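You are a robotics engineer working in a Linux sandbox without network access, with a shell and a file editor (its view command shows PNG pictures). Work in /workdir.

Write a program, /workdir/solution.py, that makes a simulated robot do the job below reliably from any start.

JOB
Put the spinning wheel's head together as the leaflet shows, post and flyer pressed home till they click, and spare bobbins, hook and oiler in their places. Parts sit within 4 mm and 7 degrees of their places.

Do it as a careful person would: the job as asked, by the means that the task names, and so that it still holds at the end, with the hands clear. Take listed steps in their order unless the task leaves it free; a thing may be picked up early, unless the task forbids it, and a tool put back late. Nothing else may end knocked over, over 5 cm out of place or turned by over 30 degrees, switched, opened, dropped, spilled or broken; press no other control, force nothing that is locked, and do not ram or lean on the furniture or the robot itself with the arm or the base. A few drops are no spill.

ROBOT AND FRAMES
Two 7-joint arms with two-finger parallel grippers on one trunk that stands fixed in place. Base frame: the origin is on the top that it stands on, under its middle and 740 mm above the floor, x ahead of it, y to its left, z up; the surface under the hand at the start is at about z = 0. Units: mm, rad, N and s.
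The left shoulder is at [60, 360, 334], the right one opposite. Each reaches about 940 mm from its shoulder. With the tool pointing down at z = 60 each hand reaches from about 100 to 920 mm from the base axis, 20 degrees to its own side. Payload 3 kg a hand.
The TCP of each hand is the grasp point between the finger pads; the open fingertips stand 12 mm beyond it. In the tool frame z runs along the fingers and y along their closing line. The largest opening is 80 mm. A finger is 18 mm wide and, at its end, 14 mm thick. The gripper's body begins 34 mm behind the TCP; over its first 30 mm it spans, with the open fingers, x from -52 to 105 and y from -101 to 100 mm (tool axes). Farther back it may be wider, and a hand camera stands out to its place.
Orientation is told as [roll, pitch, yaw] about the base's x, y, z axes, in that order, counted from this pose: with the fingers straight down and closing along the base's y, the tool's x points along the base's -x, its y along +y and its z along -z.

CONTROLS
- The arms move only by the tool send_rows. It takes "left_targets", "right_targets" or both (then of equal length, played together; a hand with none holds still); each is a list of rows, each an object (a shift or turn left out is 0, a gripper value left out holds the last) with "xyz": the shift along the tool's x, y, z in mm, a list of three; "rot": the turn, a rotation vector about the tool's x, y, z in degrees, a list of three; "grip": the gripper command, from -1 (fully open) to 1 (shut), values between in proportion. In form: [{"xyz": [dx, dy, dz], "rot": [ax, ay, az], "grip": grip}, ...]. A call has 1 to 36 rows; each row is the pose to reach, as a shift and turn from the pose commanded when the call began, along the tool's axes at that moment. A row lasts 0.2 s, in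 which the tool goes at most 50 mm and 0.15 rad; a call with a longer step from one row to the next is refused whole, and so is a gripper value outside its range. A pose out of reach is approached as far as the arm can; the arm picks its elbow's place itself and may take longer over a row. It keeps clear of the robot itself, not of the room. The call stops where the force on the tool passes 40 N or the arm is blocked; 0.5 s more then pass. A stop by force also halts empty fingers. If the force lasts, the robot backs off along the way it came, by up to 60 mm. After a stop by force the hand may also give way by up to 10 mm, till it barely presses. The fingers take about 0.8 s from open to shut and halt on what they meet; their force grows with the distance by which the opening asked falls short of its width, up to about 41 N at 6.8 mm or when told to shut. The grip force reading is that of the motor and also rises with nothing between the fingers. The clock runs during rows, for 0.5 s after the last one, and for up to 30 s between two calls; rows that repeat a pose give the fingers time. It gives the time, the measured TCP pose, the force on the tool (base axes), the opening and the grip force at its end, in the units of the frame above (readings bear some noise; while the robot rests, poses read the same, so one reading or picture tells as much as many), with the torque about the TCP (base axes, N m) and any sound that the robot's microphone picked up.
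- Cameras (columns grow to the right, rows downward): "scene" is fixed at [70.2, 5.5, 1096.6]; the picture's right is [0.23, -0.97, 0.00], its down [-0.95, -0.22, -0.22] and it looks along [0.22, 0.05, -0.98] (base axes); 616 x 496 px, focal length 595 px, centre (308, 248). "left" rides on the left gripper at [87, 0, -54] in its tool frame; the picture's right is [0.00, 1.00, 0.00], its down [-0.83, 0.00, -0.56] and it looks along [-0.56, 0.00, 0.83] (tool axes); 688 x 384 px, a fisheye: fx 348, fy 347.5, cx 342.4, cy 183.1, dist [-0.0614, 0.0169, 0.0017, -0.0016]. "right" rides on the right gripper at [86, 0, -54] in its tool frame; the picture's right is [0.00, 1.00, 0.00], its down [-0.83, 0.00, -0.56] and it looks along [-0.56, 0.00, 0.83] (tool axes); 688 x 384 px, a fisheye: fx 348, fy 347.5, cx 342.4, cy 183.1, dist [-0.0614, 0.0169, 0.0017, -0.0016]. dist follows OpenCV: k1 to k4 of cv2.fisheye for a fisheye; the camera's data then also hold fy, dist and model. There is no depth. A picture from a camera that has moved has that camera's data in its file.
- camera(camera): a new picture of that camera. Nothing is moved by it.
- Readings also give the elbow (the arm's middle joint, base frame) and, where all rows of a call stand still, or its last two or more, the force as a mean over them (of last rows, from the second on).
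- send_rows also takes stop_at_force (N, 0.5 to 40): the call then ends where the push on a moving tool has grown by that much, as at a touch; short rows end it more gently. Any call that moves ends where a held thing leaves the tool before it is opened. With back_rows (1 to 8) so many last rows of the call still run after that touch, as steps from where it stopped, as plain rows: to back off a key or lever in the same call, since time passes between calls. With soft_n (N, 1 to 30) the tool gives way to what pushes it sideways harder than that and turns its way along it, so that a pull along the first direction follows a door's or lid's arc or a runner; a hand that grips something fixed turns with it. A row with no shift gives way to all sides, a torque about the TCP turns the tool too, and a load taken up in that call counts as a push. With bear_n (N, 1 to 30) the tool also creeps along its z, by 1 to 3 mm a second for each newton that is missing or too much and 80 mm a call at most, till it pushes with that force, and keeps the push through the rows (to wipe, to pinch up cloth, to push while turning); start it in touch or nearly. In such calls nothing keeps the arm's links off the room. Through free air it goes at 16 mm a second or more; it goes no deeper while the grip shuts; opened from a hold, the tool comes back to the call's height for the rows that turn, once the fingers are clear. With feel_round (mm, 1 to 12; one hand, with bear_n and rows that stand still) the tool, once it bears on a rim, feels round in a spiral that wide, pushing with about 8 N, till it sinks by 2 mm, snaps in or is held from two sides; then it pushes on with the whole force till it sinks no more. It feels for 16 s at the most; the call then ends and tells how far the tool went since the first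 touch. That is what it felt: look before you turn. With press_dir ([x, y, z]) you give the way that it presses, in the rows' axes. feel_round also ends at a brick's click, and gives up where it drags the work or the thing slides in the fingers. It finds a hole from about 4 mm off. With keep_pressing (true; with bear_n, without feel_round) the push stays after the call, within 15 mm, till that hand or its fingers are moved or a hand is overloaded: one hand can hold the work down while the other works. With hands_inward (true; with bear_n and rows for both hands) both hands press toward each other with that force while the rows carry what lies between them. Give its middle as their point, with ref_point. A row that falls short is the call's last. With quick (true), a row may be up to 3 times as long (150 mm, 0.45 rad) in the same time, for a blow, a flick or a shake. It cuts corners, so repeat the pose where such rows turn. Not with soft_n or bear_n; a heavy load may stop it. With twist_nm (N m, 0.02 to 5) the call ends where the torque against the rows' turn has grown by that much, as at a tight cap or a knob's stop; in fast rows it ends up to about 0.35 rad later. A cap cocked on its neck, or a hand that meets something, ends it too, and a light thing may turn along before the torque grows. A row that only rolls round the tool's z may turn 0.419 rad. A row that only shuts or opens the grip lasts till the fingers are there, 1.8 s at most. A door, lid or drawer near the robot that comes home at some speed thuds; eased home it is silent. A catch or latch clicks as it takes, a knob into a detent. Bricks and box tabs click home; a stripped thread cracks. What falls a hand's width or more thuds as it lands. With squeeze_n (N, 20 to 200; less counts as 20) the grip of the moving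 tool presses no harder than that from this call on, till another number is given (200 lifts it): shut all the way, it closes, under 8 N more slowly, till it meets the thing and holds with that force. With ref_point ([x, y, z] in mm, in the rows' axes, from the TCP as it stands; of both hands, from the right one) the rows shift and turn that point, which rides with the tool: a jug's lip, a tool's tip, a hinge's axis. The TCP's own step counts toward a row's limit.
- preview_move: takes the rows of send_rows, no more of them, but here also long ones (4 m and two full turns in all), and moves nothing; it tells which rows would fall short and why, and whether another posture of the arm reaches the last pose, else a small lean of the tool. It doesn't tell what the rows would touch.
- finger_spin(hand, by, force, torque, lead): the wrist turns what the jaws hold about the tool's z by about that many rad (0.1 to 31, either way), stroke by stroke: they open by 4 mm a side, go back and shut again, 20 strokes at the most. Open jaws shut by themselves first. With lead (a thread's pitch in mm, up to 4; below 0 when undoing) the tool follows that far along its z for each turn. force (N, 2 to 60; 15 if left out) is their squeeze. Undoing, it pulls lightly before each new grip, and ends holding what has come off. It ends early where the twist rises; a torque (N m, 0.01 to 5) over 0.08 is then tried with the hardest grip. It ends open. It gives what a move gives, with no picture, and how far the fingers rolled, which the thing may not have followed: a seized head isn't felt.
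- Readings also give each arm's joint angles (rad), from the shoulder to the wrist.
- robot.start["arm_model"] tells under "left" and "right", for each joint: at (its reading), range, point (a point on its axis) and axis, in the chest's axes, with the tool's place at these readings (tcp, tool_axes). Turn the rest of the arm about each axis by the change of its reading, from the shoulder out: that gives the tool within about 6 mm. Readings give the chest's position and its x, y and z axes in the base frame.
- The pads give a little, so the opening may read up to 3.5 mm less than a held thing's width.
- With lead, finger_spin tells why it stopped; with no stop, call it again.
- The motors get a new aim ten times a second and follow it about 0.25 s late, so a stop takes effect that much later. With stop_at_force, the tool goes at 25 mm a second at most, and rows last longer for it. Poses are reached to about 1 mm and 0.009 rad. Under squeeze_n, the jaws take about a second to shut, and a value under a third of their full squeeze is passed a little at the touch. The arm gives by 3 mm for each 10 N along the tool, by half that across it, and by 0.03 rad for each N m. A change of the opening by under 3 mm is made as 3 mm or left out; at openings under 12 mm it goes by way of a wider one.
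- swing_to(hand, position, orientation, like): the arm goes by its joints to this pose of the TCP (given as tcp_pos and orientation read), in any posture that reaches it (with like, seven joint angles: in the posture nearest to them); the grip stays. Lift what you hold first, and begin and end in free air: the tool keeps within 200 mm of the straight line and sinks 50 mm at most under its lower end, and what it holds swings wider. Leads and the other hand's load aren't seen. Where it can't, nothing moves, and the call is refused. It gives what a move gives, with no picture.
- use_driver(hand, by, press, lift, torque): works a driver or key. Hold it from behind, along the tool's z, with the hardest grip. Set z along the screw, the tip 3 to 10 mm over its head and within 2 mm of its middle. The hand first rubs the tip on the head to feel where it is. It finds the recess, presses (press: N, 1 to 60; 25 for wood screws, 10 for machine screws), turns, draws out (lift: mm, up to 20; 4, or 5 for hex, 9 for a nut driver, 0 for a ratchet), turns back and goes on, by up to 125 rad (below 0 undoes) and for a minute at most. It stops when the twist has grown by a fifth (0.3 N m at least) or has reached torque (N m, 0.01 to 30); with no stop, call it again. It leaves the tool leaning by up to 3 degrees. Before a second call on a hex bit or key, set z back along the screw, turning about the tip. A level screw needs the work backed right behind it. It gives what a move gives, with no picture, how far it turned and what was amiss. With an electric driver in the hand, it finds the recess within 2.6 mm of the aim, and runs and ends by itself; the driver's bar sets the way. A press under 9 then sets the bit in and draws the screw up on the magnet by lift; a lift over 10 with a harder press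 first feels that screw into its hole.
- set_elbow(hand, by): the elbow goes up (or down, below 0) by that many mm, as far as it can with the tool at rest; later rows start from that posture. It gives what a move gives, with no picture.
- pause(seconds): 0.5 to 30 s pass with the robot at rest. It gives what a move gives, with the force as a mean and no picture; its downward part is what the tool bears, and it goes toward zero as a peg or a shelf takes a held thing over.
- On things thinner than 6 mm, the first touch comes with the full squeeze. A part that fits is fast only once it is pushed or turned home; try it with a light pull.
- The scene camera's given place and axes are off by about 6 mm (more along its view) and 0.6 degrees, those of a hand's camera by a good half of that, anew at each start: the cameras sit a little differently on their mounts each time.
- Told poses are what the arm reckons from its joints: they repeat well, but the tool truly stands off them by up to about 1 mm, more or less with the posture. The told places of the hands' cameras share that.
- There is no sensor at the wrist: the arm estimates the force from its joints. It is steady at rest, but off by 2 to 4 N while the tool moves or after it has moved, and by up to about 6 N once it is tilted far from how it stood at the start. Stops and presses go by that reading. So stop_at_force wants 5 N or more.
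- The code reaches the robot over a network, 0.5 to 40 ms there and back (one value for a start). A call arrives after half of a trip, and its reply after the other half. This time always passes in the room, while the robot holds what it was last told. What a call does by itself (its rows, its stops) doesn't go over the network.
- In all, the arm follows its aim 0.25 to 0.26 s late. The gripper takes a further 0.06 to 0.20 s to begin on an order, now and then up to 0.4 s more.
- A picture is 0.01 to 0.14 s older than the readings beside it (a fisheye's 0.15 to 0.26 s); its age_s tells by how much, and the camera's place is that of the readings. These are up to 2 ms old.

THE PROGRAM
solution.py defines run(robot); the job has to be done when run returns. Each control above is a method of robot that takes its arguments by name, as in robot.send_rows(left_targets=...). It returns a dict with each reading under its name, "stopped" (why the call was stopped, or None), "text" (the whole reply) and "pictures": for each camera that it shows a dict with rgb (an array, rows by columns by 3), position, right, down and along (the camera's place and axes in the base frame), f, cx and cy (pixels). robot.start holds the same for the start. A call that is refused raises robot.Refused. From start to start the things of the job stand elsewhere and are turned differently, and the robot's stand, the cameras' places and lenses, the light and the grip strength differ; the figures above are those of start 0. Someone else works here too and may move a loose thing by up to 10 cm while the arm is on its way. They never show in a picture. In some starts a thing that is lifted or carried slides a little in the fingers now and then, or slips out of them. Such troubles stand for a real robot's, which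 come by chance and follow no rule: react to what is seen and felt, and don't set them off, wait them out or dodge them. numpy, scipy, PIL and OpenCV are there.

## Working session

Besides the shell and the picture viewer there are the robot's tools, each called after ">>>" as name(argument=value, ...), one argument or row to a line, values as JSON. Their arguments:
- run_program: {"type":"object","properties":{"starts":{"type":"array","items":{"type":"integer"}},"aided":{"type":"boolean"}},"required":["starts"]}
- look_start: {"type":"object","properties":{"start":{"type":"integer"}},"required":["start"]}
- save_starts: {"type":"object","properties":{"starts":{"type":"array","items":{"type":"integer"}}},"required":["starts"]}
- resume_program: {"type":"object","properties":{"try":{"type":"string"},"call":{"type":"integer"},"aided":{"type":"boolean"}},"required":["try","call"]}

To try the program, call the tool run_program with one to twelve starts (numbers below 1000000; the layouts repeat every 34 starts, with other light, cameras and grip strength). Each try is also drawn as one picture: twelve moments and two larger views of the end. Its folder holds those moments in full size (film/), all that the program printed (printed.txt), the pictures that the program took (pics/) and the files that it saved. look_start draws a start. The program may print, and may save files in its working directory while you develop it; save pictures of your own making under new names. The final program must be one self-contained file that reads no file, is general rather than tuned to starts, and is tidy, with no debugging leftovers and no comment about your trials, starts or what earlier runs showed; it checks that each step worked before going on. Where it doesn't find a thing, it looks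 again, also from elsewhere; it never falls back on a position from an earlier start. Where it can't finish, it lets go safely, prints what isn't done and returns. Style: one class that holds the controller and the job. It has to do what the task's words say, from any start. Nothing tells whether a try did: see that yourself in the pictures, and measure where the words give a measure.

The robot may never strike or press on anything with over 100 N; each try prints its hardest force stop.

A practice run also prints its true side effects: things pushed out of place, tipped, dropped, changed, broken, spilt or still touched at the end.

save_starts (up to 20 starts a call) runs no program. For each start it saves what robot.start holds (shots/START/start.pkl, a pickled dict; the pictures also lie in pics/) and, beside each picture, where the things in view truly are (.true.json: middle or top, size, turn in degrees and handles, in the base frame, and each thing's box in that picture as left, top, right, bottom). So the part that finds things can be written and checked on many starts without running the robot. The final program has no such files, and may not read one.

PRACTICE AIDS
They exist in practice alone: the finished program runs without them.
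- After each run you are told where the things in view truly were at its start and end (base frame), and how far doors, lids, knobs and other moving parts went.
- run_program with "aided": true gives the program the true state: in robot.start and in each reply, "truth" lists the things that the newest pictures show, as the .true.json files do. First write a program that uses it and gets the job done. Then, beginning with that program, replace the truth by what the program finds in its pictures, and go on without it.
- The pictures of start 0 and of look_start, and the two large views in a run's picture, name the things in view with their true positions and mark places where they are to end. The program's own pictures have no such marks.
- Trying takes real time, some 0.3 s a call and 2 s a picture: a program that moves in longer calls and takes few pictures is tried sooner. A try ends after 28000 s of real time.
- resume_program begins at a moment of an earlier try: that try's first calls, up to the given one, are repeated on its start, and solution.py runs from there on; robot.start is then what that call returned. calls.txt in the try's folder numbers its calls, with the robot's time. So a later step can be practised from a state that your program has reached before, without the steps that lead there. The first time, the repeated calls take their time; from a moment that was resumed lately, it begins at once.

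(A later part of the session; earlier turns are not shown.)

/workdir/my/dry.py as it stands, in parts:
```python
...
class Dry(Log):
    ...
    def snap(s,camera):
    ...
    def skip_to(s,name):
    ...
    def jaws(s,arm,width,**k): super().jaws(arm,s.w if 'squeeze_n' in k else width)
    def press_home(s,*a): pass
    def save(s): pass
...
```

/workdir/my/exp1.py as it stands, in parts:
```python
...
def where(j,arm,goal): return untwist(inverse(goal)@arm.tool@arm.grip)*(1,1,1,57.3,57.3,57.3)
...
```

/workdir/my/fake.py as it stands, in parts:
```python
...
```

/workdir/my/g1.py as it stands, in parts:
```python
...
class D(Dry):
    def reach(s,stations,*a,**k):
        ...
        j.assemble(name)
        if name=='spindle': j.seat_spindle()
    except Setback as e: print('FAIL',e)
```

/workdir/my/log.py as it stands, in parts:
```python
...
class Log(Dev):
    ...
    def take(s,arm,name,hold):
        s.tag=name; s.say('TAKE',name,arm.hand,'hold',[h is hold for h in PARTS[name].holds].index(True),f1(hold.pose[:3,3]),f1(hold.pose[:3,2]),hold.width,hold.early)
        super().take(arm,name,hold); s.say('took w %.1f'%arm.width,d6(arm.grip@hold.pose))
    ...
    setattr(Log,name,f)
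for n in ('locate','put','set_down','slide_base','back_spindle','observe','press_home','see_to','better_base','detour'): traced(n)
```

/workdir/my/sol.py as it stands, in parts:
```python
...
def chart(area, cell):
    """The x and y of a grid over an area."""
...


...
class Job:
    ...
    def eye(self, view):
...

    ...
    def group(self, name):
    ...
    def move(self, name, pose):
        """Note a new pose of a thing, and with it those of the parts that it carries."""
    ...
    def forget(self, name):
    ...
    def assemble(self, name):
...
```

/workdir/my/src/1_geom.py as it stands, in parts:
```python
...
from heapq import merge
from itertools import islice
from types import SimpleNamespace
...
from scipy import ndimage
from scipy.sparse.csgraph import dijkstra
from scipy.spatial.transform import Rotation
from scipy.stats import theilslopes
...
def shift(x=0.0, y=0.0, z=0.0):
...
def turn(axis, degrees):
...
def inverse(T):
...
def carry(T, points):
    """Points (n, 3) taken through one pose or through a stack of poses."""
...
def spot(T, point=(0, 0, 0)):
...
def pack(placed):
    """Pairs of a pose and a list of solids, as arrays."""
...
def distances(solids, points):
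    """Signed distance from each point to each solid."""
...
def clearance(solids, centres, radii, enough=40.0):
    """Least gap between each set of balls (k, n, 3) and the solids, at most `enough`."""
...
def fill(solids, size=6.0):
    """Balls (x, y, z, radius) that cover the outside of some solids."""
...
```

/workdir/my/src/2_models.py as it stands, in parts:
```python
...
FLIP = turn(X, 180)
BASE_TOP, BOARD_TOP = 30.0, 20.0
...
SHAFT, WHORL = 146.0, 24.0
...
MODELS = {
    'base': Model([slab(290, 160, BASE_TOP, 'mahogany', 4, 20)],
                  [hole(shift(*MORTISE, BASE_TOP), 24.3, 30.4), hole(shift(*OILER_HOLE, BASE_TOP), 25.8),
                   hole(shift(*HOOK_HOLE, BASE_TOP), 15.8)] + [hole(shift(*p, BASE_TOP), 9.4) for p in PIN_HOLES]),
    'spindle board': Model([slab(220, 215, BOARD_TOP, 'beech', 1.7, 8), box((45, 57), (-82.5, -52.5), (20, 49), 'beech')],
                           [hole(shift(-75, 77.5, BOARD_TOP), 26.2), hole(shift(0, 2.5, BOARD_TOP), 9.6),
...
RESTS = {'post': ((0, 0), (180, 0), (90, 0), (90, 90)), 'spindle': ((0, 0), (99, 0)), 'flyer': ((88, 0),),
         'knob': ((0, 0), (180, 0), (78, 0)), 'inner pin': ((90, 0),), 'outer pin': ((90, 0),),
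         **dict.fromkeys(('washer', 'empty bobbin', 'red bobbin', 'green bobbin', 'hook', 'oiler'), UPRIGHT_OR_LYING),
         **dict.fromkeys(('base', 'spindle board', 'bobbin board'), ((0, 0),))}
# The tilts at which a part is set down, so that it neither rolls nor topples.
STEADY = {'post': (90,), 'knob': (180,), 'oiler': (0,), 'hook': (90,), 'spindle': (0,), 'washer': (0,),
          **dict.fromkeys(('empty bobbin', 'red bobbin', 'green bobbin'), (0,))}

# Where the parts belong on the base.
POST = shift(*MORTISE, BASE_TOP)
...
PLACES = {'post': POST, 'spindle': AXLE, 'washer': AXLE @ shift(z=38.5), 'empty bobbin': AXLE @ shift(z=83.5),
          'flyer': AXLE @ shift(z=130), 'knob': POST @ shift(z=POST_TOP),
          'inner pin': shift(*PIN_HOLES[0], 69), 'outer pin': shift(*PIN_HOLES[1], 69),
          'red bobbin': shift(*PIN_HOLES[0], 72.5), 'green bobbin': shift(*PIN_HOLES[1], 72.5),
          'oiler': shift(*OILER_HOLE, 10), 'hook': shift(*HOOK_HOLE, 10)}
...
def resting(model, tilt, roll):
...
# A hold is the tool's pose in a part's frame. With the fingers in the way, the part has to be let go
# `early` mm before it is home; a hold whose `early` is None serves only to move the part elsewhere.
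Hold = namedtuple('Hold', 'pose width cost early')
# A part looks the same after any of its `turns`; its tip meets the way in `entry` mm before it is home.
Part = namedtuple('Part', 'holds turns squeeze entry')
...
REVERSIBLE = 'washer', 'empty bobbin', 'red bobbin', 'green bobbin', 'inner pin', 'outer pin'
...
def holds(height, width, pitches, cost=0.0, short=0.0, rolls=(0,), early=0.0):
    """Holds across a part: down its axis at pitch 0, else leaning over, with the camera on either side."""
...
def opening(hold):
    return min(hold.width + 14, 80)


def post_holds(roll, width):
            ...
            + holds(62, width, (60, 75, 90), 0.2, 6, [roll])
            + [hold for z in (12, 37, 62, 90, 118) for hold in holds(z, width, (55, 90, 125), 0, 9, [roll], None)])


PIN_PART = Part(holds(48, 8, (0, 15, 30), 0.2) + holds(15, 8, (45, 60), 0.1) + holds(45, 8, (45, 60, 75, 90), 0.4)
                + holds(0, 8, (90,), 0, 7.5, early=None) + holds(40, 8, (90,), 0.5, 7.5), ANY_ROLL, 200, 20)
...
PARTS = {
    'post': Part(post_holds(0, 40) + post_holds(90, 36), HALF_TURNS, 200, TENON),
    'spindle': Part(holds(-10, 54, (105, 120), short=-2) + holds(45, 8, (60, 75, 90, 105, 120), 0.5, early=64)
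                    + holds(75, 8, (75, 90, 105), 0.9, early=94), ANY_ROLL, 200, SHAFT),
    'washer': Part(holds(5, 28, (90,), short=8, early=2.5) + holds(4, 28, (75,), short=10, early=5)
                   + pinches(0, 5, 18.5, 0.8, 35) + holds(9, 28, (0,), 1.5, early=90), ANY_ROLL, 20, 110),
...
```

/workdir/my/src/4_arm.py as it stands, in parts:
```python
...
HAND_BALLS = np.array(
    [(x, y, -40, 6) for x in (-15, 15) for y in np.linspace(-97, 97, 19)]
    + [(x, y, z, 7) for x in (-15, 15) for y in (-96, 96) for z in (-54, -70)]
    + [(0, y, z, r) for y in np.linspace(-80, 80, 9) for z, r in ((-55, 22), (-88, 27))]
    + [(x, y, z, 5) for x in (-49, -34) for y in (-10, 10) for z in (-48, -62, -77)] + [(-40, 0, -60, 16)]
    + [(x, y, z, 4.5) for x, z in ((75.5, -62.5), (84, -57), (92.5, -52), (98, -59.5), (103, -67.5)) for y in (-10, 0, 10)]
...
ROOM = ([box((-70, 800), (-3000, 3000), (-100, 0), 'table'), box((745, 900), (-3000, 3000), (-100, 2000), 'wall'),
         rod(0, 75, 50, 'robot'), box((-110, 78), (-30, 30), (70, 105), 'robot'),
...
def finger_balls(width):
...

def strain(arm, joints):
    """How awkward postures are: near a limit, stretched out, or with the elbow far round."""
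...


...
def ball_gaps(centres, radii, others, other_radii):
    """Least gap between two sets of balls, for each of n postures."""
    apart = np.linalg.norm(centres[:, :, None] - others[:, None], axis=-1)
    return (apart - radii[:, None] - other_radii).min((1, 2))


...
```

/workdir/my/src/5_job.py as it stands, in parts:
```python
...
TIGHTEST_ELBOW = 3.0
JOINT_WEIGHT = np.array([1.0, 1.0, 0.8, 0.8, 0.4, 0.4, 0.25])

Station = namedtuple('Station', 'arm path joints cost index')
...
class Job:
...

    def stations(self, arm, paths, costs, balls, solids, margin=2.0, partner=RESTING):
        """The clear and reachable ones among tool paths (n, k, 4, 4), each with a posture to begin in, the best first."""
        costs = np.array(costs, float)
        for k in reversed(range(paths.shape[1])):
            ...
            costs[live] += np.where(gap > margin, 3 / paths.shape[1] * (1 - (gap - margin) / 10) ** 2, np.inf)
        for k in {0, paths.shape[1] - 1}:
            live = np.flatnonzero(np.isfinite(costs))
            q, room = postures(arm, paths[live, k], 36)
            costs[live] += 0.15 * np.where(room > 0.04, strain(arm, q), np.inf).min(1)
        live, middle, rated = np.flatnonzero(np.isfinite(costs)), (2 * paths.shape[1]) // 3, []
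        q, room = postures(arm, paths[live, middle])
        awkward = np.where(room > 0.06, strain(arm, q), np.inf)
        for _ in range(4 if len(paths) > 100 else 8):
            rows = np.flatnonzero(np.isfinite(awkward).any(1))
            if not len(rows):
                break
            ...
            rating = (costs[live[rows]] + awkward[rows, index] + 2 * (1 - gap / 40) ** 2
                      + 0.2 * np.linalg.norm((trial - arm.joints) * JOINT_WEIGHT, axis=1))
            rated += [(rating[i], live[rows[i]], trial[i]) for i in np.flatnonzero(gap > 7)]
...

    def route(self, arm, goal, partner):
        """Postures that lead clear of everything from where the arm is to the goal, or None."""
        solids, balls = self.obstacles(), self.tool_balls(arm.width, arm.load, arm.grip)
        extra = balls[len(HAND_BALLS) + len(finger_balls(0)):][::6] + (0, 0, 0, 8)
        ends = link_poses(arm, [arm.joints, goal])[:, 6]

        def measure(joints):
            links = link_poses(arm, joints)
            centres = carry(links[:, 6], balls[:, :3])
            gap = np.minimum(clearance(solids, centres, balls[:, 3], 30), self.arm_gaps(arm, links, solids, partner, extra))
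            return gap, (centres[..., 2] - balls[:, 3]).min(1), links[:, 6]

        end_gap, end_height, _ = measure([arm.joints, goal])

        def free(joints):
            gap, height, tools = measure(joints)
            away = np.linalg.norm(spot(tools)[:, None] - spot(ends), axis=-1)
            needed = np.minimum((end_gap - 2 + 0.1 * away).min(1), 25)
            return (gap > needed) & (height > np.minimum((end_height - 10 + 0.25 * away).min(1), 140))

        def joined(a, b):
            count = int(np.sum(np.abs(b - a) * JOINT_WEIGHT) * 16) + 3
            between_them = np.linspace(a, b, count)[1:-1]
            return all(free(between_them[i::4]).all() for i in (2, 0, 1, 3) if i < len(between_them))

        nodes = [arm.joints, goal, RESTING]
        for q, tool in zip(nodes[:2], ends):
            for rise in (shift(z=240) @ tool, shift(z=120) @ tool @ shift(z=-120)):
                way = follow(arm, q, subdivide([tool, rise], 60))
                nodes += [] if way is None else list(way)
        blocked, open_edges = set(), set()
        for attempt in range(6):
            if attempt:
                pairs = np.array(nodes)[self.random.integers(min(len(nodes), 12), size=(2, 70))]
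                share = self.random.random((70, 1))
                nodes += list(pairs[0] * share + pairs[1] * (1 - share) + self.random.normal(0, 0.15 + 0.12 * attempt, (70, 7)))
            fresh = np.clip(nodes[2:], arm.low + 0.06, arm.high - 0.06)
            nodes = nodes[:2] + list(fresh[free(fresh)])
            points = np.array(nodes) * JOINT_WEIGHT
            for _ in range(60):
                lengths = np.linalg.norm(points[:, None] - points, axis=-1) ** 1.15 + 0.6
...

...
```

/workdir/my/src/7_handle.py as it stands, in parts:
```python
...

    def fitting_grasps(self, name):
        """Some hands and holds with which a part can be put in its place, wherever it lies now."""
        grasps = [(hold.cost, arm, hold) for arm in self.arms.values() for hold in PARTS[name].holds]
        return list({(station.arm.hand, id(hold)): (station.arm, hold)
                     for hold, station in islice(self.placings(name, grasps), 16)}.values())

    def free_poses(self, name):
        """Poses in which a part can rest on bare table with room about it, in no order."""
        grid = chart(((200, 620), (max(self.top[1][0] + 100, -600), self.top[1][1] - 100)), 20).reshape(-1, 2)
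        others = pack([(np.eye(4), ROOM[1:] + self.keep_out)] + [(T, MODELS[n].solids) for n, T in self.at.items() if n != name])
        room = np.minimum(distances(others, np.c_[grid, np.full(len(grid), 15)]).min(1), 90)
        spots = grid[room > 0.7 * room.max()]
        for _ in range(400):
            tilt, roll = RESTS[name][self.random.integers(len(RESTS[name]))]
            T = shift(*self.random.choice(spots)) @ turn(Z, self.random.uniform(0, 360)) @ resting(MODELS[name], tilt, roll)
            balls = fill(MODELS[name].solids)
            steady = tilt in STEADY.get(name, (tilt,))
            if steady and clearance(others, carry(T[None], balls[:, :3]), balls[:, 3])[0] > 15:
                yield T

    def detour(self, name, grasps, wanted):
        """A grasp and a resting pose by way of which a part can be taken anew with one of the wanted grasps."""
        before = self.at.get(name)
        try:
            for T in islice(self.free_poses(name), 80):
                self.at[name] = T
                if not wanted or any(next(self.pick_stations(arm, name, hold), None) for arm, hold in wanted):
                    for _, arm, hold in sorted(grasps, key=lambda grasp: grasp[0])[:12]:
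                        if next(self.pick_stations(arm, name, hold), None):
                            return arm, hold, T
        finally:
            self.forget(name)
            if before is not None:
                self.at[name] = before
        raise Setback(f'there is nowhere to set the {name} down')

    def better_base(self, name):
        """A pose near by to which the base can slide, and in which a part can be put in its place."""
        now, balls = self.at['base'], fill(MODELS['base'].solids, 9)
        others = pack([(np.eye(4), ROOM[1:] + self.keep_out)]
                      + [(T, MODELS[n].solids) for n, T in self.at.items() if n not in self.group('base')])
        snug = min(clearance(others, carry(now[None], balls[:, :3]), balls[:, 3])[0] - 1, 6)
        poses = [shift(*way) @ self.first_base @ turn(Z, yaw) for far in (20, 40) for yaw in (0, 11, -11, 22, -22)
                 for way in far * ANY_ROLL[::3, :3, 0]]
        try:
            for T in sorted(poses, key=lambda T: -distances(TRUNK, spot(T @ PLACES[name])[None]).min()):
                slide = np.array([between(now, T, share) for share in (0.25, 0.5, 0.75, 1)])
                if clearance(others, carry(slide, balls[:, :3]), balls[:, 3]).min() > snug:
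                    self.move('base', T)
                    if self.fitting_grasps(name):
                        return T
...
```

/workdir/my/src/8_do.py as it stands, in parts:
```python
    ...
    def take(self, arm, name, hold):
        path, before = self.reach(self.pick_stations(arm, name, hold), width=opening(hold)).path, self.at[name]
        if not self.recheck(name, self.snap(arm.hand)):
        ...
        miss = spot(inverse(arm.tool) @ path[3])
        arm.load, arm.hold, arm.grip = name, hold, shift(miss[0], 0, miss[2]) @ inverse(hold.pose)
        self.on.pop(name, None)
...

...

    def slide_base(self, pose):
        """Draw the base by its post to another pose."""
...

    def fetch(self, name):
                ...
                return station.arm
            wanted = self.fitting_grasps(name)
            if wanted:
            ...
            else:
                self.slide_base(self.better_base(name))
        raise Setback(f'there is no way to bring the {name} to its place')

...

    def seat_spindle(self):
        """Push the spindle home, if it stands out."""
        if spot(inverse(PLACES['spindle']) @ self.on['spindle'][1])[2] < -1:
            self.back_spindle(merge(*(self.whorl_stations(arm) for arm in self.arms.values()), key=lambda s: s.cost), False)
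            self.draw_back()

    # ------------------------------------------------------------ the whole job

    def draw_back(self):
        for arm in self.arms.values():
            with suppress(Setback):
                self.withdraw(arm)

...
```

View /workdir/my/v.png

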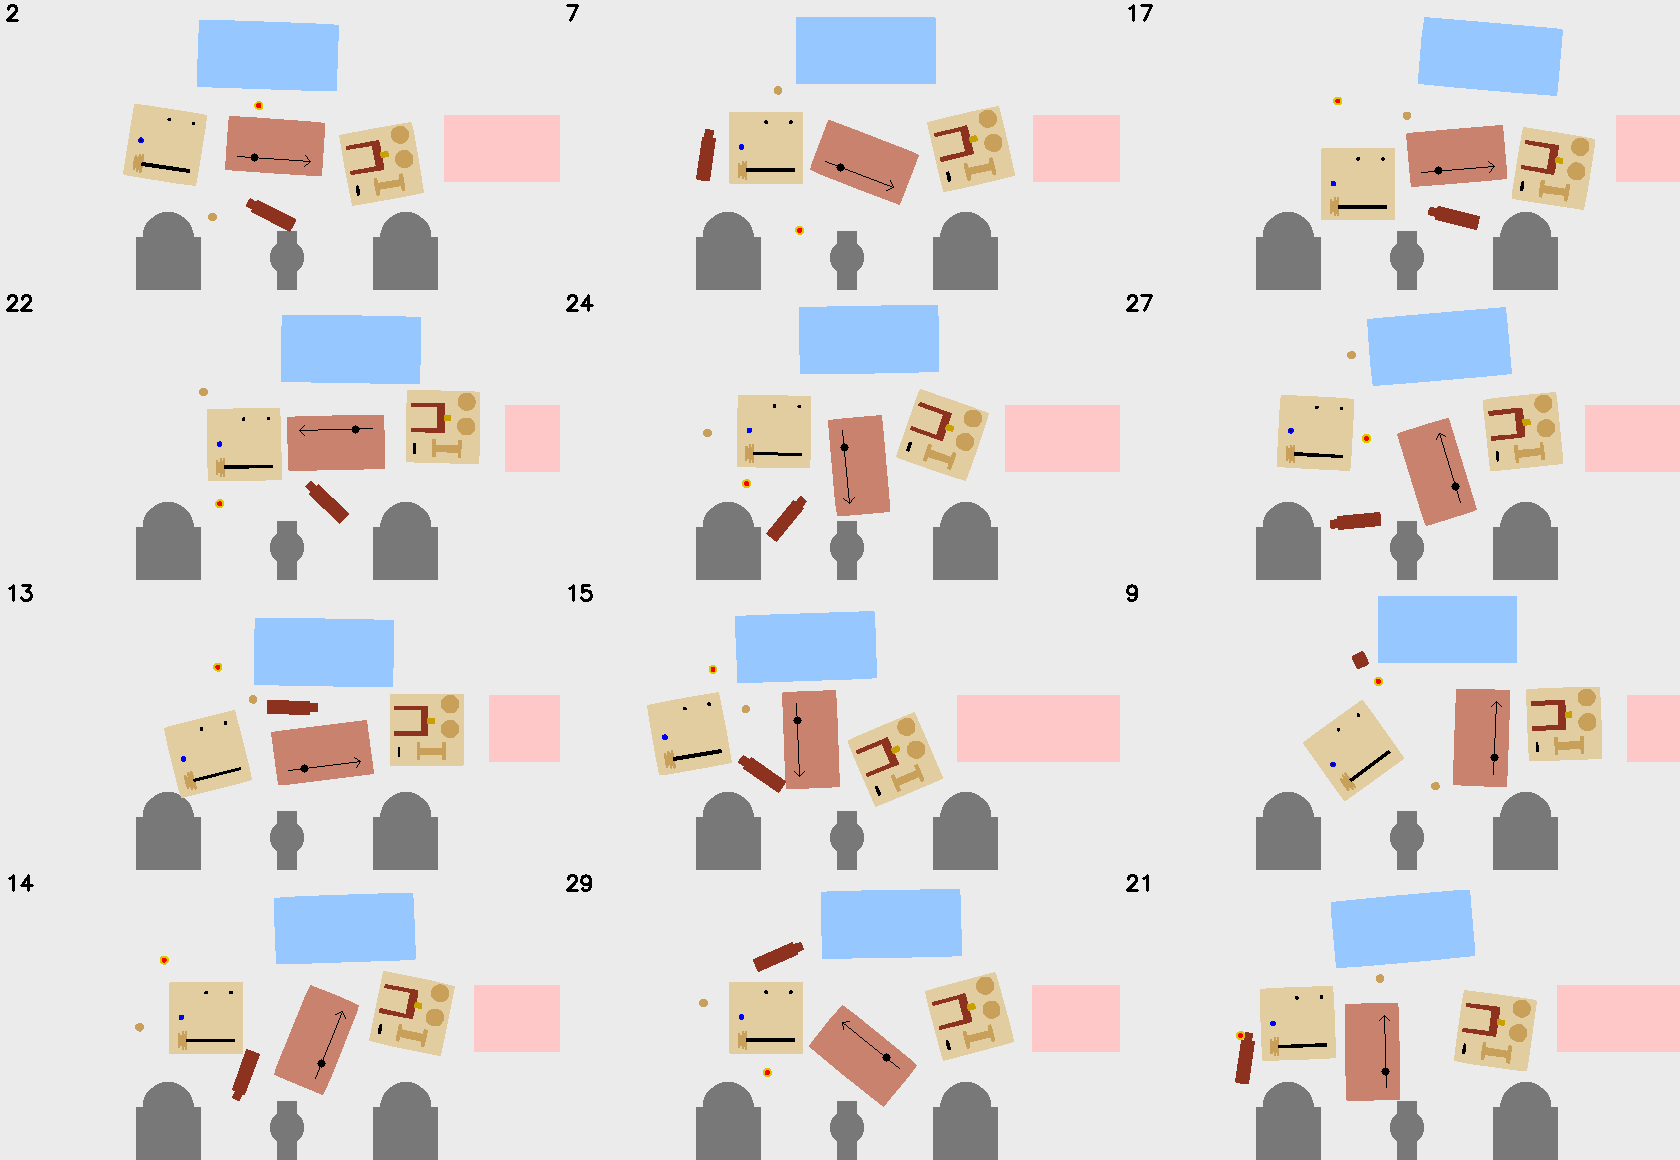

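```bash
cd /workdir/my; cat > ed.py <<'P'
import re
def sub(f,a,b):
    f='/workdir/my/src/'+f; s=open(f).read(); assert s.count(a)==1,(f,a,s.count(a)); open(f,'w').write(s.replace(a,b))
def method(f,name,new):
    """replace a method (up to the next def/section at the same indent)"""
    f='/workdir/my/src/'+f; s=open(f).read(); m=re.search(r'^( *)def %s\('%name,s,re.M); assert m,name
    ind=m.group(1); n=re.compile(r'^(?:%s(?:def |# ---)|[^ \n])'%ind,re.M).search(s,s.index('\n',m.end())+1)
    end=n.start() if n else len(s); old=s[m.start():end]; tail=old[len(old.rstrip('\n')):]
    open(f,'w').write(s[:m.start()]+(new.strip('\n')+tail if new.strip() else '')+s[end:])
P
python3 - <<'P'
from ed import *
method('5_job.py','route','''
    def route(self, arm, goal, partner):
        """Postures that lead clear of everything from where the arm is to the goal, or None."""
        solids, balls = self.obstacles(), self.tool_balls(arm.width, arm.load, arm.grip)
        extra = balls[len(HAND_BALLS) + len(finger_balls(0)):][::6] + (0, 0, 0, 8)
        roots = np.array([arm.joints, goal])

        def measure(joints):
            links = link_poses(arm, joints)
            centres = carry(links[:, 6], balls[:, :3])
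            return np.c_[clearance(solids, centres, balls[:, 3]), self.arm_gaps(arm, links, solids, partner, extra),
                         (centres[..., 2] - balls[:, 3]).min(1)], links[:, 6]

        end_gaps, ends = measure(roots)

        def advance(a, b):
            """The last clear posture on the way from a to b; less room is asked near the route's ends."""
            marks = carry(link_poses(arm, np.linspace(a, b, 7))[:, 6], [(0, 0, -250), (110, 100, 0), (-110, -100, 0)])
            line = np.linspace(a, b, int(np.linalg.norm(np.diff(marks, axis=0), axis=-1).sum(0).max() / 18) + 3)
            for i in range(1, len(line), 16):
                gaps, tools = measure(line[i:i + 16])
                away = np.linalg.norm(spot(tools)[:, None] - spot(ends), axis=-1)[..., None]
                needed = np.minimum((end_gaps - (2, 2, 10) + away * (0.15, 0.05, 0.25)).min(1), (28, 18, 130))
                clear = (gaps > needed).all(1)
                if not clear.all():
                    return line[i + np.argmin(clear) - 1]
            return b

        def lifted(side):
            rises = [(shift(z=up) @ ends[side] @ shift(z=-back)) for up, back in ((130, 0), (60, 120), (260, 0))]
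            ways = [follow(arm, roots[side], subdivide([ends[side], rise], 60)) for rise in rises]
            return [way[-1] for way in ways if way is not None] + [roots[side] - 0.4 * np.eye(7)[1]]

        trees = [[[root]] for root in roots]
        seeds = [(0, goal)] + [pair for both in zip_longest(lifted(0), lifted(1)) for pair in enumerate(both) if pair[1] is not None]
        for turn_ in range(260):
            if turn_ < len(seeds):
                side, target = seeds[turn_]
            else:
                side, mix = turn_ % 2, self.random.dirichlet((1, 1, 0.4))
                target = mix @ [*roots, RESTING] + self.random.normal(0, 0.2 + turn_ / 300, 7) * (0.7, 0.7, 1, 1, 1, 1, 1)
                target[1] -= 0.3
            target = np.clip(target, arm.low + 0.06, arm.high - 0.06) if turn_ else target
            chain = min(trees[side], key=lambda chain: apart(chain[-1], target) + 0.3 * len(chain))
            node = advance(chain[-1], target)
            if node is goal:
                return [goal]
            if apart(node, chain[-1]) > 0.08:
                trees[side].append(chain + [node if node is target else 0.8 * node + 0.2 * chain[-1]])
                mine = trees[side][-1]
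                for theirs in sorted(trees[1 - side], key=lambda chain: apart(chain[-1], node) + 0.3 * len(chain))[:2]:
                    end = theirs[-1]
                    if advance(mine[-1], end) is end:
                        rest = (mine + theirs[::-1])[::1 - 2 * side]
                        way = []
                        while len(rest) > 1:
                            rest = rest[next(k for k in range(len(rest) - 1, 0, -1) if k == 1 or advance(rest[0], rest[k]) is rest[k]):]
                            way.append(rest[0])
                        return way
        return None
''')
sub('5_job.py','''    def stations(self, arm, paths, costs, balls, solids, margin=2.0, partner=RESTING):
        """The clear and reachable ones among tool paths (n, k, 4, 4), each with a posture to begin in, the best first."""
''','''    def screen(self, arm, paths, costs, balls, solids, margin):
        """The costs of tool paths (n, k, 4, 4): endless where the hand would touch something or cannot reach."""
''')
sub('5_job.py','''        for k in {0, paths.shape[1] - 1}:
            live = np.flatnonzero(np.isfinite(costs))
            q, room = postures(arm, paths[live, k], 36)
            costs[live] += 0.15 * np.where(room > 0.04, strain(arm, q), np.inf).min(1)
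''','''        for k in {0, paths.shape[1] - 1}:
            live = np.flatnonzero(np.isfinite(costs))
            q, room = postures(arm, paths[live, k], 36)
            costs[live] += 0.15 * np.where(room > 0.04, strain(arm, q), np.inf).min(1)
        return costs

    def stations(self, arm, paths, costs, balls, solids, margin=2.0, partner=RESTING):
        """The clear and reachable ones among tool paths, each with a posture to begin in, the best first."""
        costs = self.screen(arm, paths, costs, balls, solids, margin)
''')
sub('5_job.py','''                      + 0.2 * np.linalg.norm((trial - arm.joints) * JOINT_WEIGHT, axis=1))''','''                      + 0.2 * apart(trial, arm.joints))''')
sub('5_job.py','JOINT_WEIGHT = np.array([1.0, 1.0, 0.8, 0.8, 0.4, 0.4, 0.25])\n','')
sub('4_arm.py','def strain(arm, joints):','''def apart(a, b):
    """How far two postures are from each other."""
    return np.linalg.norm((a - b) * (1.0, 1.0, 0.8, 0.8, 0.4, 0.4, 0.25), axis=-1)


def strain(arm, joints):''')
sub('4_arm.py','''    apart = np.linalg.norm(centres[:, :, None] - others[:, None], axis=-1)
    return (apart - radii''','''    spans = np.linalg.norm(centres[:, :, None] - others[:, None], axis=-1)
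    return (spans - radii''')
sub('1_geom.py','from itertools import islice','from itertools import islice, zip_longest')
sub('1_geom.py','from scipy.sparse.csgraph import dijkstra\n','')

# ---- planning
method('7_handle.py','pick_stations','''
    def pick_paths(self, name, hold, poses):
        """For each pose of a part the tool's paths to it and their costs; the fourth pose of a path grips it."""
        turns = PARTS[name].turns
        turns = np.vstack([turns, FLIP @ turns]) if name in REVERSIBLE else turns
        tools = (poses[:, None] @ turns @ turn(Z, hold.skew) @ hold.pose).reshape(-1, 4, 4)
        return np.stack([tools @ shift(z=-back) for back in (55, 35, 15, 0)] + [shift(z=45) @ tools], 1), self.tilt_costs(tools)

    def pick_stations(self, arm, name, hold):
        return self.stations(arm, *self.pick_paths(name, hold, self.at[name][None]), self.tool_balls(opening(hold)), self.obstacles(), 0.3)
''')
method('7_handle.py','fitting_grasps','''
    def fitting_grasps(self, name):
        """The hands and holds with which a part can be put in its place, wherever it lies now."""
        for hold in PARTS[name].holds:
            for arm in self.arms.values():
                for _, station in islice(self.placings(name, [(0, arm, hold)]), 1):
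                    yield hold.cost + station.cost, arm, hold
''')
method('7_handle.py','free_poses','''
    def free_poses(self, name):
        """Some poses in which a part can rest with room about it: on the bare table, the base or a board."""
        others = pack([(np.eye(4), ROOM[1:] + self.keep_out)] + [(T, MODELS[n].solids) for n, T in self.at.items() if n != name])
        grid = chart(((120, 640), (max(self.top[1][0] + 100, -600), min(self.top[1][1] - 100, 650))), 20).reshape(-1, 2)
        grid = np.c_[grid, np.zeros(len(grid))]
        grid = grid[distances(others, grid + 15 * Z).min(1) > 45]
        spots = list(grid[self.random.permutation(len(grid))[:60]])
        spots += [spot(self.at[carrier], point) for carrier, points in CLEARINGS.items() if carrier in self.at for point in 3 * points]
        poses, balls = [], fill(MODELS[name].solids)
        for tilt, roll in RESTS[name]:
            if tilt in STEADY.get(name, (tilt,)):
                rest = resting(MODELS[name], tilt, roll)
                poses += [shift(*point) @ turn(Z, self.random.uniform(0, 360)) @ rest for point in spots]
        poses = np.array(poses)
        return poses[clearance(others, carry(shift(z=14) @ poses, balls[:, :3]), balls[:, 3]) > 12]
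''')
method('7_handle.py','detour','''
    def detour(self, name, grasps, wanted):
        """A grasp and a resting pose by way of which a part can be taken anew with one of the wanted grasps."""
        poses, solids, before = self.free_poses(name), self.obstacles([name]), self.at.get(name)
        grasps = [(cost, arm, hold._replace(skew=0), hold) for cost, arm, hold in sorted(grasps, key=lambda grasp: grasp[0])[:12]]

        def costs(cost, arm, hold, *_):
            paths, tilts = self.pick_paths(name, hold, poses)
            return cost + self.screen(arm, paths[:, [0, 3]], tilts, self.tool_balls(opening(hold)), solids, 2).reshape(len(poses), -1).min(1)

        def best(options, table, i):
            for k in np.argsort(table[:, i])[:3]:
                if np.isfinite(table[k, i]) and next(self.pick_stations(options[k][1], name, options[k][2]), None):
                    return options[k]

        put, get = (np.array([costs(*grasp) for grasp in options]).reshape(-1, len(poses)) for options in (grasps, wanted))
        total = put.min(0) + (get.min(0) if wanted else 0) - 0.3 * np.log1p(np.isfinite(get).sum(0))
        try:
            for i in np.argsort(total)[:min(np.isfinite(total).sum(), 30)]:
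                self.at[name] = poses[i]
                grasp = best(grasps, put, i)
                if grasp and (not wanted or best(wanted, get, i)):
                    return grasp[1], grasp[3], poses[i]
        finally:
            self.forget(name)
            if before is not None:
                self.at[name] = before
        raise Setback(f'there is nowhere to set the {name} down')
''')
sub('7_handle.py','if self.fitting_grasps(name):','if any(self.fitting_grasps(name)):')
sub('8_do.py','wanted = self.fitting_grasps(name)','wanted = list(self.fitting_grasps(name))')
sub('2_models.py',"Hold = namedtuple('Hold', 'pose width cost early')","Hold = namedtuple('Hold', 'pose width cost early skew', defaults=[0])")
sub('2_models.py',"`early` is None serves only to move the part elsewhere.\n","`early` is None serves only to move the part elsewhere.\n# In a narrow place the fingers come `skew` degrees round the part's axis, and turn it as they shut.\n")
sub('2_models.py',"return min(hold.width + 14, 80)","return min(hold.width + 14 + abs(hold.skew) / 2, 80)")
sub('2_models.py',"for hold in holds(z, width, (55, 90, 125), 0, 9, [roll], None)])","""for hold in holds(z, width, (55, 90, 125), 0, 9, [roll], None)]
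            + [hold._replace(skew=skew) for z in (20, 62, 100) for skew in (17, -17)
               for hold in holds(z, width, (65, 90), 3, 9, [roll], None)])""")
sub('2_models.py',"STEADY = {'post': (90,), 'knob': (180,), 'oiler': (0,), 'hook': (90,),","STEADY = {'post': (0, 90), 'knob': (0,), 'oiler': (0,), 'hook': (0, 90),")
sub('2_models.py',"# Where the parts belong","""# Spots on the base and on a board where a part can be set down.
CLEARINGS = {'base': [(x, y, BASE_TOP) for x in (-15, 40, 95) for y in (-45, 0)],
             'spindle board': [(x, y, BOARD_TOP) for x in (-37, 37) for y in (-15, 35)]}

# Where the parts belong""")
sub('8_do.py',"arm.load, arm.hold, arm.grip = name, hold, shift(","arm.load, arm.hold, arm.grip = name, hold._replace(skew=0), shift(")
method('8_do.py','slide_base','''
    def drag(self, name, handle, holds, pose):
        """Grip a thing by a handle and draw it to another pose without lifting it."""
        change, ways = pose @ inverse(self.at[name]), []
        for hold in holds:
            tools = self.at[handle] @ PARTS[handle].turns @ hold.pose
            paths = np.stack([tools @ shift(z=-55), tools @ shift(z=-20), tools], 1)
            for arm in self.arms.values():
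                balls, others = self.tool_balls(opening(hold)), self.obstacles(self.group(name))
                for station in islice(self.stations(arm, paths, self.tilt_costs(tools), balls, self.obstacles(), 0.3), 3):
                    onward = change @ station.path[::-1]
                    way = follow(arm, station.joints, np.vstack([station.path, onward]))
                    if way is not None and np.minimum(way - arm.low, arm.high - way).min() > 0.04:
                        if self.arm_gaps(arm, link_poses(arm, way), others, RESTING).min() > 5:
                            ways.append(station._replace(index=hold))
        station = self.reach(sorted(ways, key=lambda station: station.cost), width=opening(holds[0]))
        arm, before = station.arm, self.at['base']
        self.refit('base', [self.snap(arm.hand)])
        path = self.at['base'] @ inverse(before) @ station.path
        arm.aim, arm.way_out = arm.tool, [path[0]]
        if self.send(arm, path[1:], stop_at_force=12):
            raise Setback(f'the fingers met something beside the {handle}')
        self.jaws(arm, 0, squeeze_n=200)
        gripped = arm.width > station.index.width - 4
        if gripped:
            self.send(arm, [pose @ inverse(self.at[name]) @ path[2]], step=6, stop_at_force=20)
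            self.move(name, arm.tool @ inverse(path[2]) @ self.at[name])
        self.jaws(arm, opening(station.index))
        arm.way_out = [arm.aim @ shift(z=-55)]
        self.withdraw(arm)
        if not gripped:
            raise Setback(f'the fingers did not close on the {handle}')
''')
sub('8_do.py',"self.slide_base(self.better_base(name))","self.drag('base', 'post', POST_HANDLES, self.better_base(name))")
sub('2_models.py',"PIN_PART = ","POST_HANDLES = holds(60, 40, (60, 75, 90)) + holds(110, 40, (0, 30, 45, 60, 75)) + holds(110, 36, (0, 30, 45, 60, 75), rolls=[90])\nSHAFT_HANDLES = holds(SHAFT - 2, 8, (45, 60, 75))\nPIN_PART = ")
method('8_do.py','seat_spindle','''
    def seat_spindle(self):
        """If the spindle stands out, push it home by its whorl, or else draw it home by its tip."""
        if spot(inverse(PLACES['spindle']) @ self.on['spindle'][1])[2] < -1:
            stations = list(islice(merge(*(self.whorl_stations(arm) for arm in self.arms.values()), key=lambda s: s.cost), 4))
            if stations:
                self.back_spindle(stations, False)
                self.draw_back()
            else:
                self.drag('spindle', 'spindle', SHAFT_HANDLES, self.place_of('spindle'))
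                self.on['spindle'] = 'base', PLACES['spindle']
''')
s=open('log.py').read()
s=s.replace("'slide_base',","'drag',").replace("[h is hold for h in PARTS[name].holds].index(True)","[h.pose is hold.pose for h in PARTS[name].holds].index(True),hold.skew"); open('log.py','w').write(s)
s=open('dry.py').read()
s=s.replace("    def press_home(s","    def drag(s,name,handle,holds,pose): s.w=holds[0].width-.5; super().drag(name,handle,holds,pose)\n    def press_home(s"); open('dry.py','w').write(s)
P
./build.sh; export OMP_NUM_THREADS=1 OPENBLAS_NUM_THREADS=1; (python3 g1.py 9:sp 14:sp 25:sp 29:sp 33:sp 2:po 7:po 13:po 15:po > o1.txt 2>&1 &  python3 g1.py 5:em 6:fl 11:fl 26:fl 32:em 19:kn 17:po 22:po 24:po 27:po > o2.txt 2>&1; wait); cat o1.txt o2.txt | grep -v 'took\|enter\|let go\|in_place\|reach [1-4]' | cut -c1-200
```

```text
== 9 spindle base (302.0 -226.0 0.0) -2 part (173.4 171.3 47.0) (0.6 -0.8 0.0)
   4 0 TAKE spindle right hold 16 0 (0.0 0.0 75.0) (-1.0 0.0 -0.0) 8 94
   5 9 PUT right
   6 21 DRAG spindle spindle (222.7 -263.3 126.0)
== 14 spindle base (265.0 -90.0 0.0) -22 part (263.5 305.3 47.0) (0.0 -1.0 0.0)
  12 0 TAKE spindle right hold 18 0 (0.0 0.0 75.0) (-1.0 0.0 0.3) 8 94
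  12 10 PUT right
  14 22 DRAG spindle spindle (177.7 -97.9 126.0)
== 25 spindle base (255.0 -109.0 0.0) 8 part (279.3 305.5 47.0) (-0.0 -1.0 0.0)
  19 0 TAKE spindle left hold 18 0 (0.0 0.0 75.0) (-1.0 0.0 0.3) 8 94
  20 10 PUT left
      NO ROUTE left [-0.41  0.16  0.48  2.79 -2.38 -0.27 -2.27] [ 1.11  0.29  0.38  2.35 -0.99  0.46 -0.61] 3.5 [40. 17.]
      NO ROUTE left [-0.41  0.16  0.48  2.79 -2.38 -0.27 -2.27] [ 0.86  0.33  0.6   2.36 -1.68  0.42  0.03] 3.4 [40.  9.]
FAIL there is no clear way there
== 29 spindle base (217.0 -48.0 0.0) 51 part (264.5 305.3 47.0) (0.0 -1.0 0.0)
  31 0 TAKE spindle right hold 16 0 (0.0 0.0 75.0) (-1.0 0.0 -0.0) 8 94
  31 10 PUT right
  32 22 DRAG spindle spindle (199.0 -133.8 126.0)
== 33 spindle base (227.0 53.0 0.0) -35 part (276.4 393.9 47.0) (0.0 -1.0 0.0)
  37 0 TAKE spindle right hold 16 0 (0.0 0.0 75.0) (-1.0 0.0 -0.0) 8 94
  37 10 PUT right
      NO ROUTE right [ 0.93  0.9   0.38  1.38 -0.07  1.01 -0.38] [ 0.4   1.36  1.27  1.71 -0.49  1.8  -0.53] 2.6 [39. 13.]
  41 21 DRAG spindle spindle (140.2 65.0 126.0)
== 2 post base (337.0 36.0 0.0) -94 part (155.9 97.0 18.0) (-0.5 -0.9 0.0)
  48 0 DETOUR post
  62 0 TAKE post right hold 28 0 (-7.4 0.0 6.8) (0.8 0.0 0.6) 40 None
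  63 10 SET_DOWN right (291.3 111.8 48.0)
  67 15 TAKE post left hold 7 0 (0.0 0.0 110.0) (-0.9 0.0 -0.5) 40 0.0
  68 27 PUT left
== 7 post base (288.0 -52.0 0.0) -111 part (362.0 419.0 18.0) (-1.0 0.1 0.0)
  72 0 DETOUR post
  85 0 TAKE post left hold 27 0 (7.4 0.0 6.8) (-0.8 0.0 0.6) 40 None
  85 8 SET_DOWN left (241.4 -78.8 48.0)
  89 15 TAKE post right hold 6 0 (0.0 0.0 110.0) (0.7 0.0 -0.7) 40 0.0
  89 27 PUT right
== 13 post base (256.0 -108.0 0.0) -83 part (393.1 -68.5 18.0) (0.0 1.0 0.0)
  93 0 DETOUR post
 104 0 TAKE post left hold 59 -17 (9.0 0.0 20.0) (-1.0 0.0 -0.0) 40 None
 104 9 SET_DOWN left (151.8 -100.8 48.0)
 108 15 TAKE post left hold 5 0 (0.0 0.0 110.0) (-0.7 0.0 -0.7) 40 0.0
 108 22 PUT left
== 15 post base (296.0 109.0 0.0) -178 part (225.0 302.4 18.0) (-0.6 -0.8 0.0)
FAIL no hand can take the post
== 5 empty bobbin base (281.0 -82.0 0.0) 179 part (270.1 -491.2 45.7) (-0.0 -1.0 0.0)
  13 0 TAKE empty bobbin right hold 0 0 (0.0 0.0 0.0) (-1.0 0.0 -0.0) 20.6 0.0
  14 9 PUT right
      NO ROUTE right [ 0.22  0.22 -0.94  2.69 -2.61 -0.36  0.4 ] [ 0.75  0.07  0.57  2.58 -0.17  1.03  1.48] 1.3 [40. 25.]
      NO ROUTE right [ 0.22  0.22 -0.94  2.69 -2.61 -0.36  0.4 ] [ 0.81  0.26  0.54  2.39 -0.25  1.33  1.57] 1.6 [40. 23.]
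      NO ROUTE right [ 0.22  0.22 -0.94  2.69 -2.61 -0.36  0.4 ] [ 0.84 -0.09  0.48  2.76 -0.03  0.71  1.35] 1.5 [40. 29.]
      NO ROUTE right [ 0.22  0.22 -0.94  2.69 -2.61 -0.36  0.4 ] [ 0.78 -0.2   0.58  2.93  0.28  0.39  1.1 ] 1.4 [40. 34.]
FAIL there is no clear way there
== 6 flyer base (309.0 448.0 0.0) 109 part (363.7 122.2 38.0) (-0.3 -1.0 0.0)
  21 0 TAKE flyer left hold 2 0 (2.9 -0.8 31.5) (-1.0 0.3 -0.0) 16 0.0
  21 8 PUT left
  24 12 BACK_SPINDLE
== 11 flyer base (302.0 131.0 0.0) 22 part (273.2 -146.5 38.0) (-0.4 -0.9 0.0)
  25 0 TAKE flyer left hold 12 0 (3.9 0.0 32.3) (-1.0 0.0 0.2) 16 0.0
  25 10 PUT left
  27 12 BACK_SPINDLE
== 26 flyer base (297.0 338.0 0.0) 176 part (262.6 96.0 38.0) (0.6 -0.8 0.0)
  28 0 BETTER_BASE flyer
  28 0 DRAG base post (337.0 338.0 0.0)
  29 9 TAKE flyer right hold 18 0 (3.8 0.0 31.8) (-1.0 0.0 0.3) 16 0.0
  29 18 PUT right
  30 22 BACK_SPINDLE
== 32 empty bobbin base (257.0 48.0 0.0) -162 part (220.8 -330.7 45.7) (0.5 -0.9 0.0)
  34 0 TAKE empty bobbin left hold 19 0 (25.0 0.0 -39.0) (-1.0 -0.0 -0.0) 7.2 35
  34 10 PUT left
  36 13 BACK_SPINDLE
      reach 0 []
== 19 knob base (305.0 236.0 0.0) -88 part (459.0 407.0 18.0) (0.0 0.0 1.0)
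  38 0 DETOUR knob
  47 0 TAKE knob left hold 0 0 (0.0 0.0 16.0) (0.0 0.0 -1.0) 22 0.0
  47 9 SET_DOWN left (380.0 -100.0 18.0)
  50 16 TAKE knob right hold 2 0 (0.0 0.0 16.0) (0.3 0.0 -1.0) 22 0.0
  50 29 PUT right
== 17 post base (307.0 -151.0 0.0) -85 part (135.2 -90.0 18.0) (-0.2 -1.0 0.0)
  56 0 DETOUR post
  69 0 TAKE post left hold 38 0 (-9.0 0.0 62.0) (1.0 0.0 0.0) 40 None
  69 10 SET_DOWN left (266.0 -275.8 48.0)
  73 16 TAKE post left hold 5 0 (0.0 0.0 110.0) (-0.7 0.0 -0.7) 40 0.0
  73 25 PUT left
== 22 post base (317.0 -149.0 0.0) 91 part (176.1 -81.7 18.0) (-0.7 -0.7 0.0)
  77 0 DETOUR post
  86 0 TAKE post left hold 44 0 (-9.0 0.0 90.0) (1.0 0.0 0.0) 40 None
  86 9 SET_DOWN left (259.4 -119.1 48.0)
  90 15 TAKE post right hold 17 0 (5.2 0.0 65.0) (-0.9 0.0 -0.5) 40 0.0
  90 27 PUT right
== 24 post base (247.0 -37.0 0.0) -175 part (129.2 147.2 18.0) (-0.8 0.6 0.0)
  98 0 DETOUR post
 106 0 TAKE post right hold 26 0 (-9.0 0.0 12.0) (1.0 0.0 0.0) 40 None
 106 9 SET_DOWN right (299.2 49.6 48.0)
 113 15 TAKE post left hold 12 0 (0.0 0.0 85.0) (0.9 0.0 -0.5) 40 0.0
 113 26 PUT left
== 27 post base (229.0 -91.0 0.0) 17 part (72.7 208.2 18.0) (0.1 -1.0 0.0)
 118 0 DETOUR post
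 128 0 TAKE post right hold 44 0 (-9.0 0.0 90.0) (1.0 0.0 0.0) 40 None
 128 10 SET_DOWN right (290.1 -112.8 48.0)
 133 16 TAKE post right hold 17 0 (5.2 0.0 65.0) (-0.9 0.0 -0.5) 40 0.0
 133 23 PUT right
```

```bash
cd /workdir/my; cat > g4.py <<'P'
import dry; from dry import *
dry.V=False
class Stop(Exception): pass
def tracer(fr,ev,arg):
    if fr.f_code.co_name!='route' or 'sol' not in fr.f_code.co_filename: return None
    def loc(fr,ev,arg):
        if ev=='return' and arg is None:
            l=fr.f_locals; print('end gaps',l['end_gaps'].round(),[len(t) for t in l['trees']])
            for t in l['trees']:
                Q=np.array([c[-1] for c in t]); g,T=l['measure'](Q)
                for k in np.linspace(0,len(Q)-1,6).astype(int): print('  ',Q[k],spot(T[k]).round(),g[k].round(),len(t[k]))
                print()
            raise Stop
        return loc
    return loc
for a in sys.argv[1:]:
    n,name=a.split(':'); name=[p for p in PARTS if p.startswith(name)][0]; j=Dry(int(n)); j.skip_to(name)
    sys.settrace(tracer)
    try: j.assemble(name)
    except Stop: pass
    sys.settrace(None)
P
export OMP_NUM_THREADS=1 OPENBLAS_NUM_THREADS=1; python3 g4.py 5:em 25:sp 33:sp
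```

```text
end gaps [[ 22.  40.  67.]
 [ 14.  25. 100.]] [2, 1]
   [ 0.22  0.22 -0.94  2.69 -2.61 -0.36  0.4 ] [ 270. -491.   91.] [22. 40. 67.] 1
   [ 0.22  0.22 -0.94  2.69 -2.61 -0.36  0.4 ] [ 270. -491.   91.] [22. 40. 67.] 1
   [ 0.22  0.22 -0.94  2.69 -2.61 -0.36  0.4 ] [ 270. -491.   91.] [22. 40. 67.] 1
   [ 0.22  0.22 -0.94  2.69 -2.61 -0.36  0.4 ] [ 270. -491.   91.] [22. 40. 67.] 1
   [ 0.22  0.22 -0.94  2.69 -2.61 -0.36  0.4 ] [ 270. -491.   91.] [22. 40. 67.] 1
   [ 0.3   0.22 -0.96  2.72 -2.59 -0.38  0.44] [ 269. -467.   91.] [37. 39. 66.] 2

   [ 0.75  0.07  0.57  2.58 -0.17  1.03  1.48] [156. -40. 126.] [ 14.  25. 100.] 1
   [ 0.75  0.07  0.57  2.58 -0.17  1.03  1.48] [156. -40. 126.] [ 14.  25. 100.] 1
   [ 0.75  0.07  0.57  2.58 -0.17  1.03  1.48] [156. -40. 126.] [ 14.  25. 100.] 1
   [ 0.75  0.07  0.57  2.58 -0.17  1.03  1.48] [156. -40. 126.] [ 14.  25. 100.] 1
   [ 0.75  0.07  0.57  2.58 -0.17  1.03  1.48] [156. -40. 126.] [ 14.  25. 100.] 1
   [ 0.75  0.07  0.57  2.58 -0.17  1.03  1.48] [156. -40. 126.] [ 14.  25. 100.] 1

end gaps [[ 39.  40.  65.]
 [ 15.  17. 100.]] [81, 3]
   [-0.41  0.16  0.48  2.79 -2.38 -0.27 -2.27] [278. 231.  92.] [39. 40. 65.] 1
   [ 1.38 -0.44 -0.01  1.95 -1.17  0.18 -0.74] [ 122. -174.  794.] [ 40.  40. 692.] 4
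   [-0.35  0.16  0.52  2.79 -2.34 -0.25 -2.28] [268. 207.  90.] [30. 40. 64.] 2
   [ 0.22 -0.77 -0.18  2.36 -1.45  1.68 -0.13] [375. 587. 633.] [ 40.  40. 541.] 3
   [-0.48  0.19  0.54  2.81 -2.28 -0.31 -2.38] [264. 213.  96.] [35. 40. 63.] 2
   [ 0.98 -0.64  0.37  1.89  0.08 -0.17 -1.15] [ 41. -42. 984.] [ 40.  40. 849.] 4

   [ 1.11  0.29  0.38  2.35 -0.99  0.46 -0.61] [  98. -171.  126.] [ 15.  17. 100.] 1
   [ 1.11  0.29  0.38  2.35 -0.99  0.46 -0.61] [  98. -171.  126.] [ 15.  17. 100.] 1
   [ 1.11  0.29  0.38  2.35 -0.99  0.46 -0.61] [  98. -171.  126.] [ 15.  17. 100.] 1
   [ 1.07  0.23  0.48  2.39 -1.1   0.56 -0.66] [  89. -155.  138.] [ 23.  20. 100.] 2
   [ 1.07  0.23  0.48  2.39 -1.1   0.56 -0.66] [  89. -155.  138.] [ 23.  20. 100.] 2
   [ 1.09  0.27  0.44  2.4  -1.01  0.39 -0.71] [  62. -164.  131.] [ 40.  18. 106.] 2

end gaps [[25. 39. 66.]
 [15. 13. 56.]] [35, 3]
   [ 0.93  0.9   0.38  1.38 -0.07  1.01 -0.38] [279. 319.  92.] [25. 39. 66.] 1
   [ 0.92  0.87  0.44  1.38 -0.11  1.02 -0.4 ] [257. 333. 126.] [ 40.  23. 103.] 2
   [ 0.04 -1.   -0.19  2.35 -0.49  0.28 -0.75] [ 408. -446.  802.] [ 40.  40. 706.] 4
   [ 0.12 -1.14 -1.14  1.56 -1.74  0.47  0.5 ] [ -117. -1019.   753.] [ 40.  40. 645.] 4
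   [ 0.16  0.3   1.04  2.18 -0.    1.2  -0.06] [206.  82. 205.] [ 40.  40. 148.] 4
   [-0.47 -0.49 -1.02  2.33 -0.4   2.87 -0.64] [ -43. -533.  484.] [ 40.  27. 392.] 5

   [ 0.4   1.36  1.27  1.71 -0.49  1.8  -0.53] [ 69. 114. 126.] [15. 13. 56.] 1
   [ 0.4   1.36  1.27  1.71 -0.49  1.8  -0.53] [ 69. 114. 126.] [15. 13. 56.] 1
   [ 0.4   1.36  1.27  1.71 -0.49  1.8  -0.53] [ 69. 114. 126.] [15. 13. 56.] 1
   [ 0.41  1.31  1.24  1.69 -0.43  1.73 -0.54] [ 73. 133. 133.] [24. 16. 64.] 2
   [ 0.41  1.31  1.24  1.69 -0.43  1.73 -0.54] [ 73. 133. 133.] [24. 16. 64.] 2
   [ 0.37  1.19  1.22  1.78 -0.34  1.61 -0.79] [ 70. 134. 150.] [27. 17. 85.] 2
```

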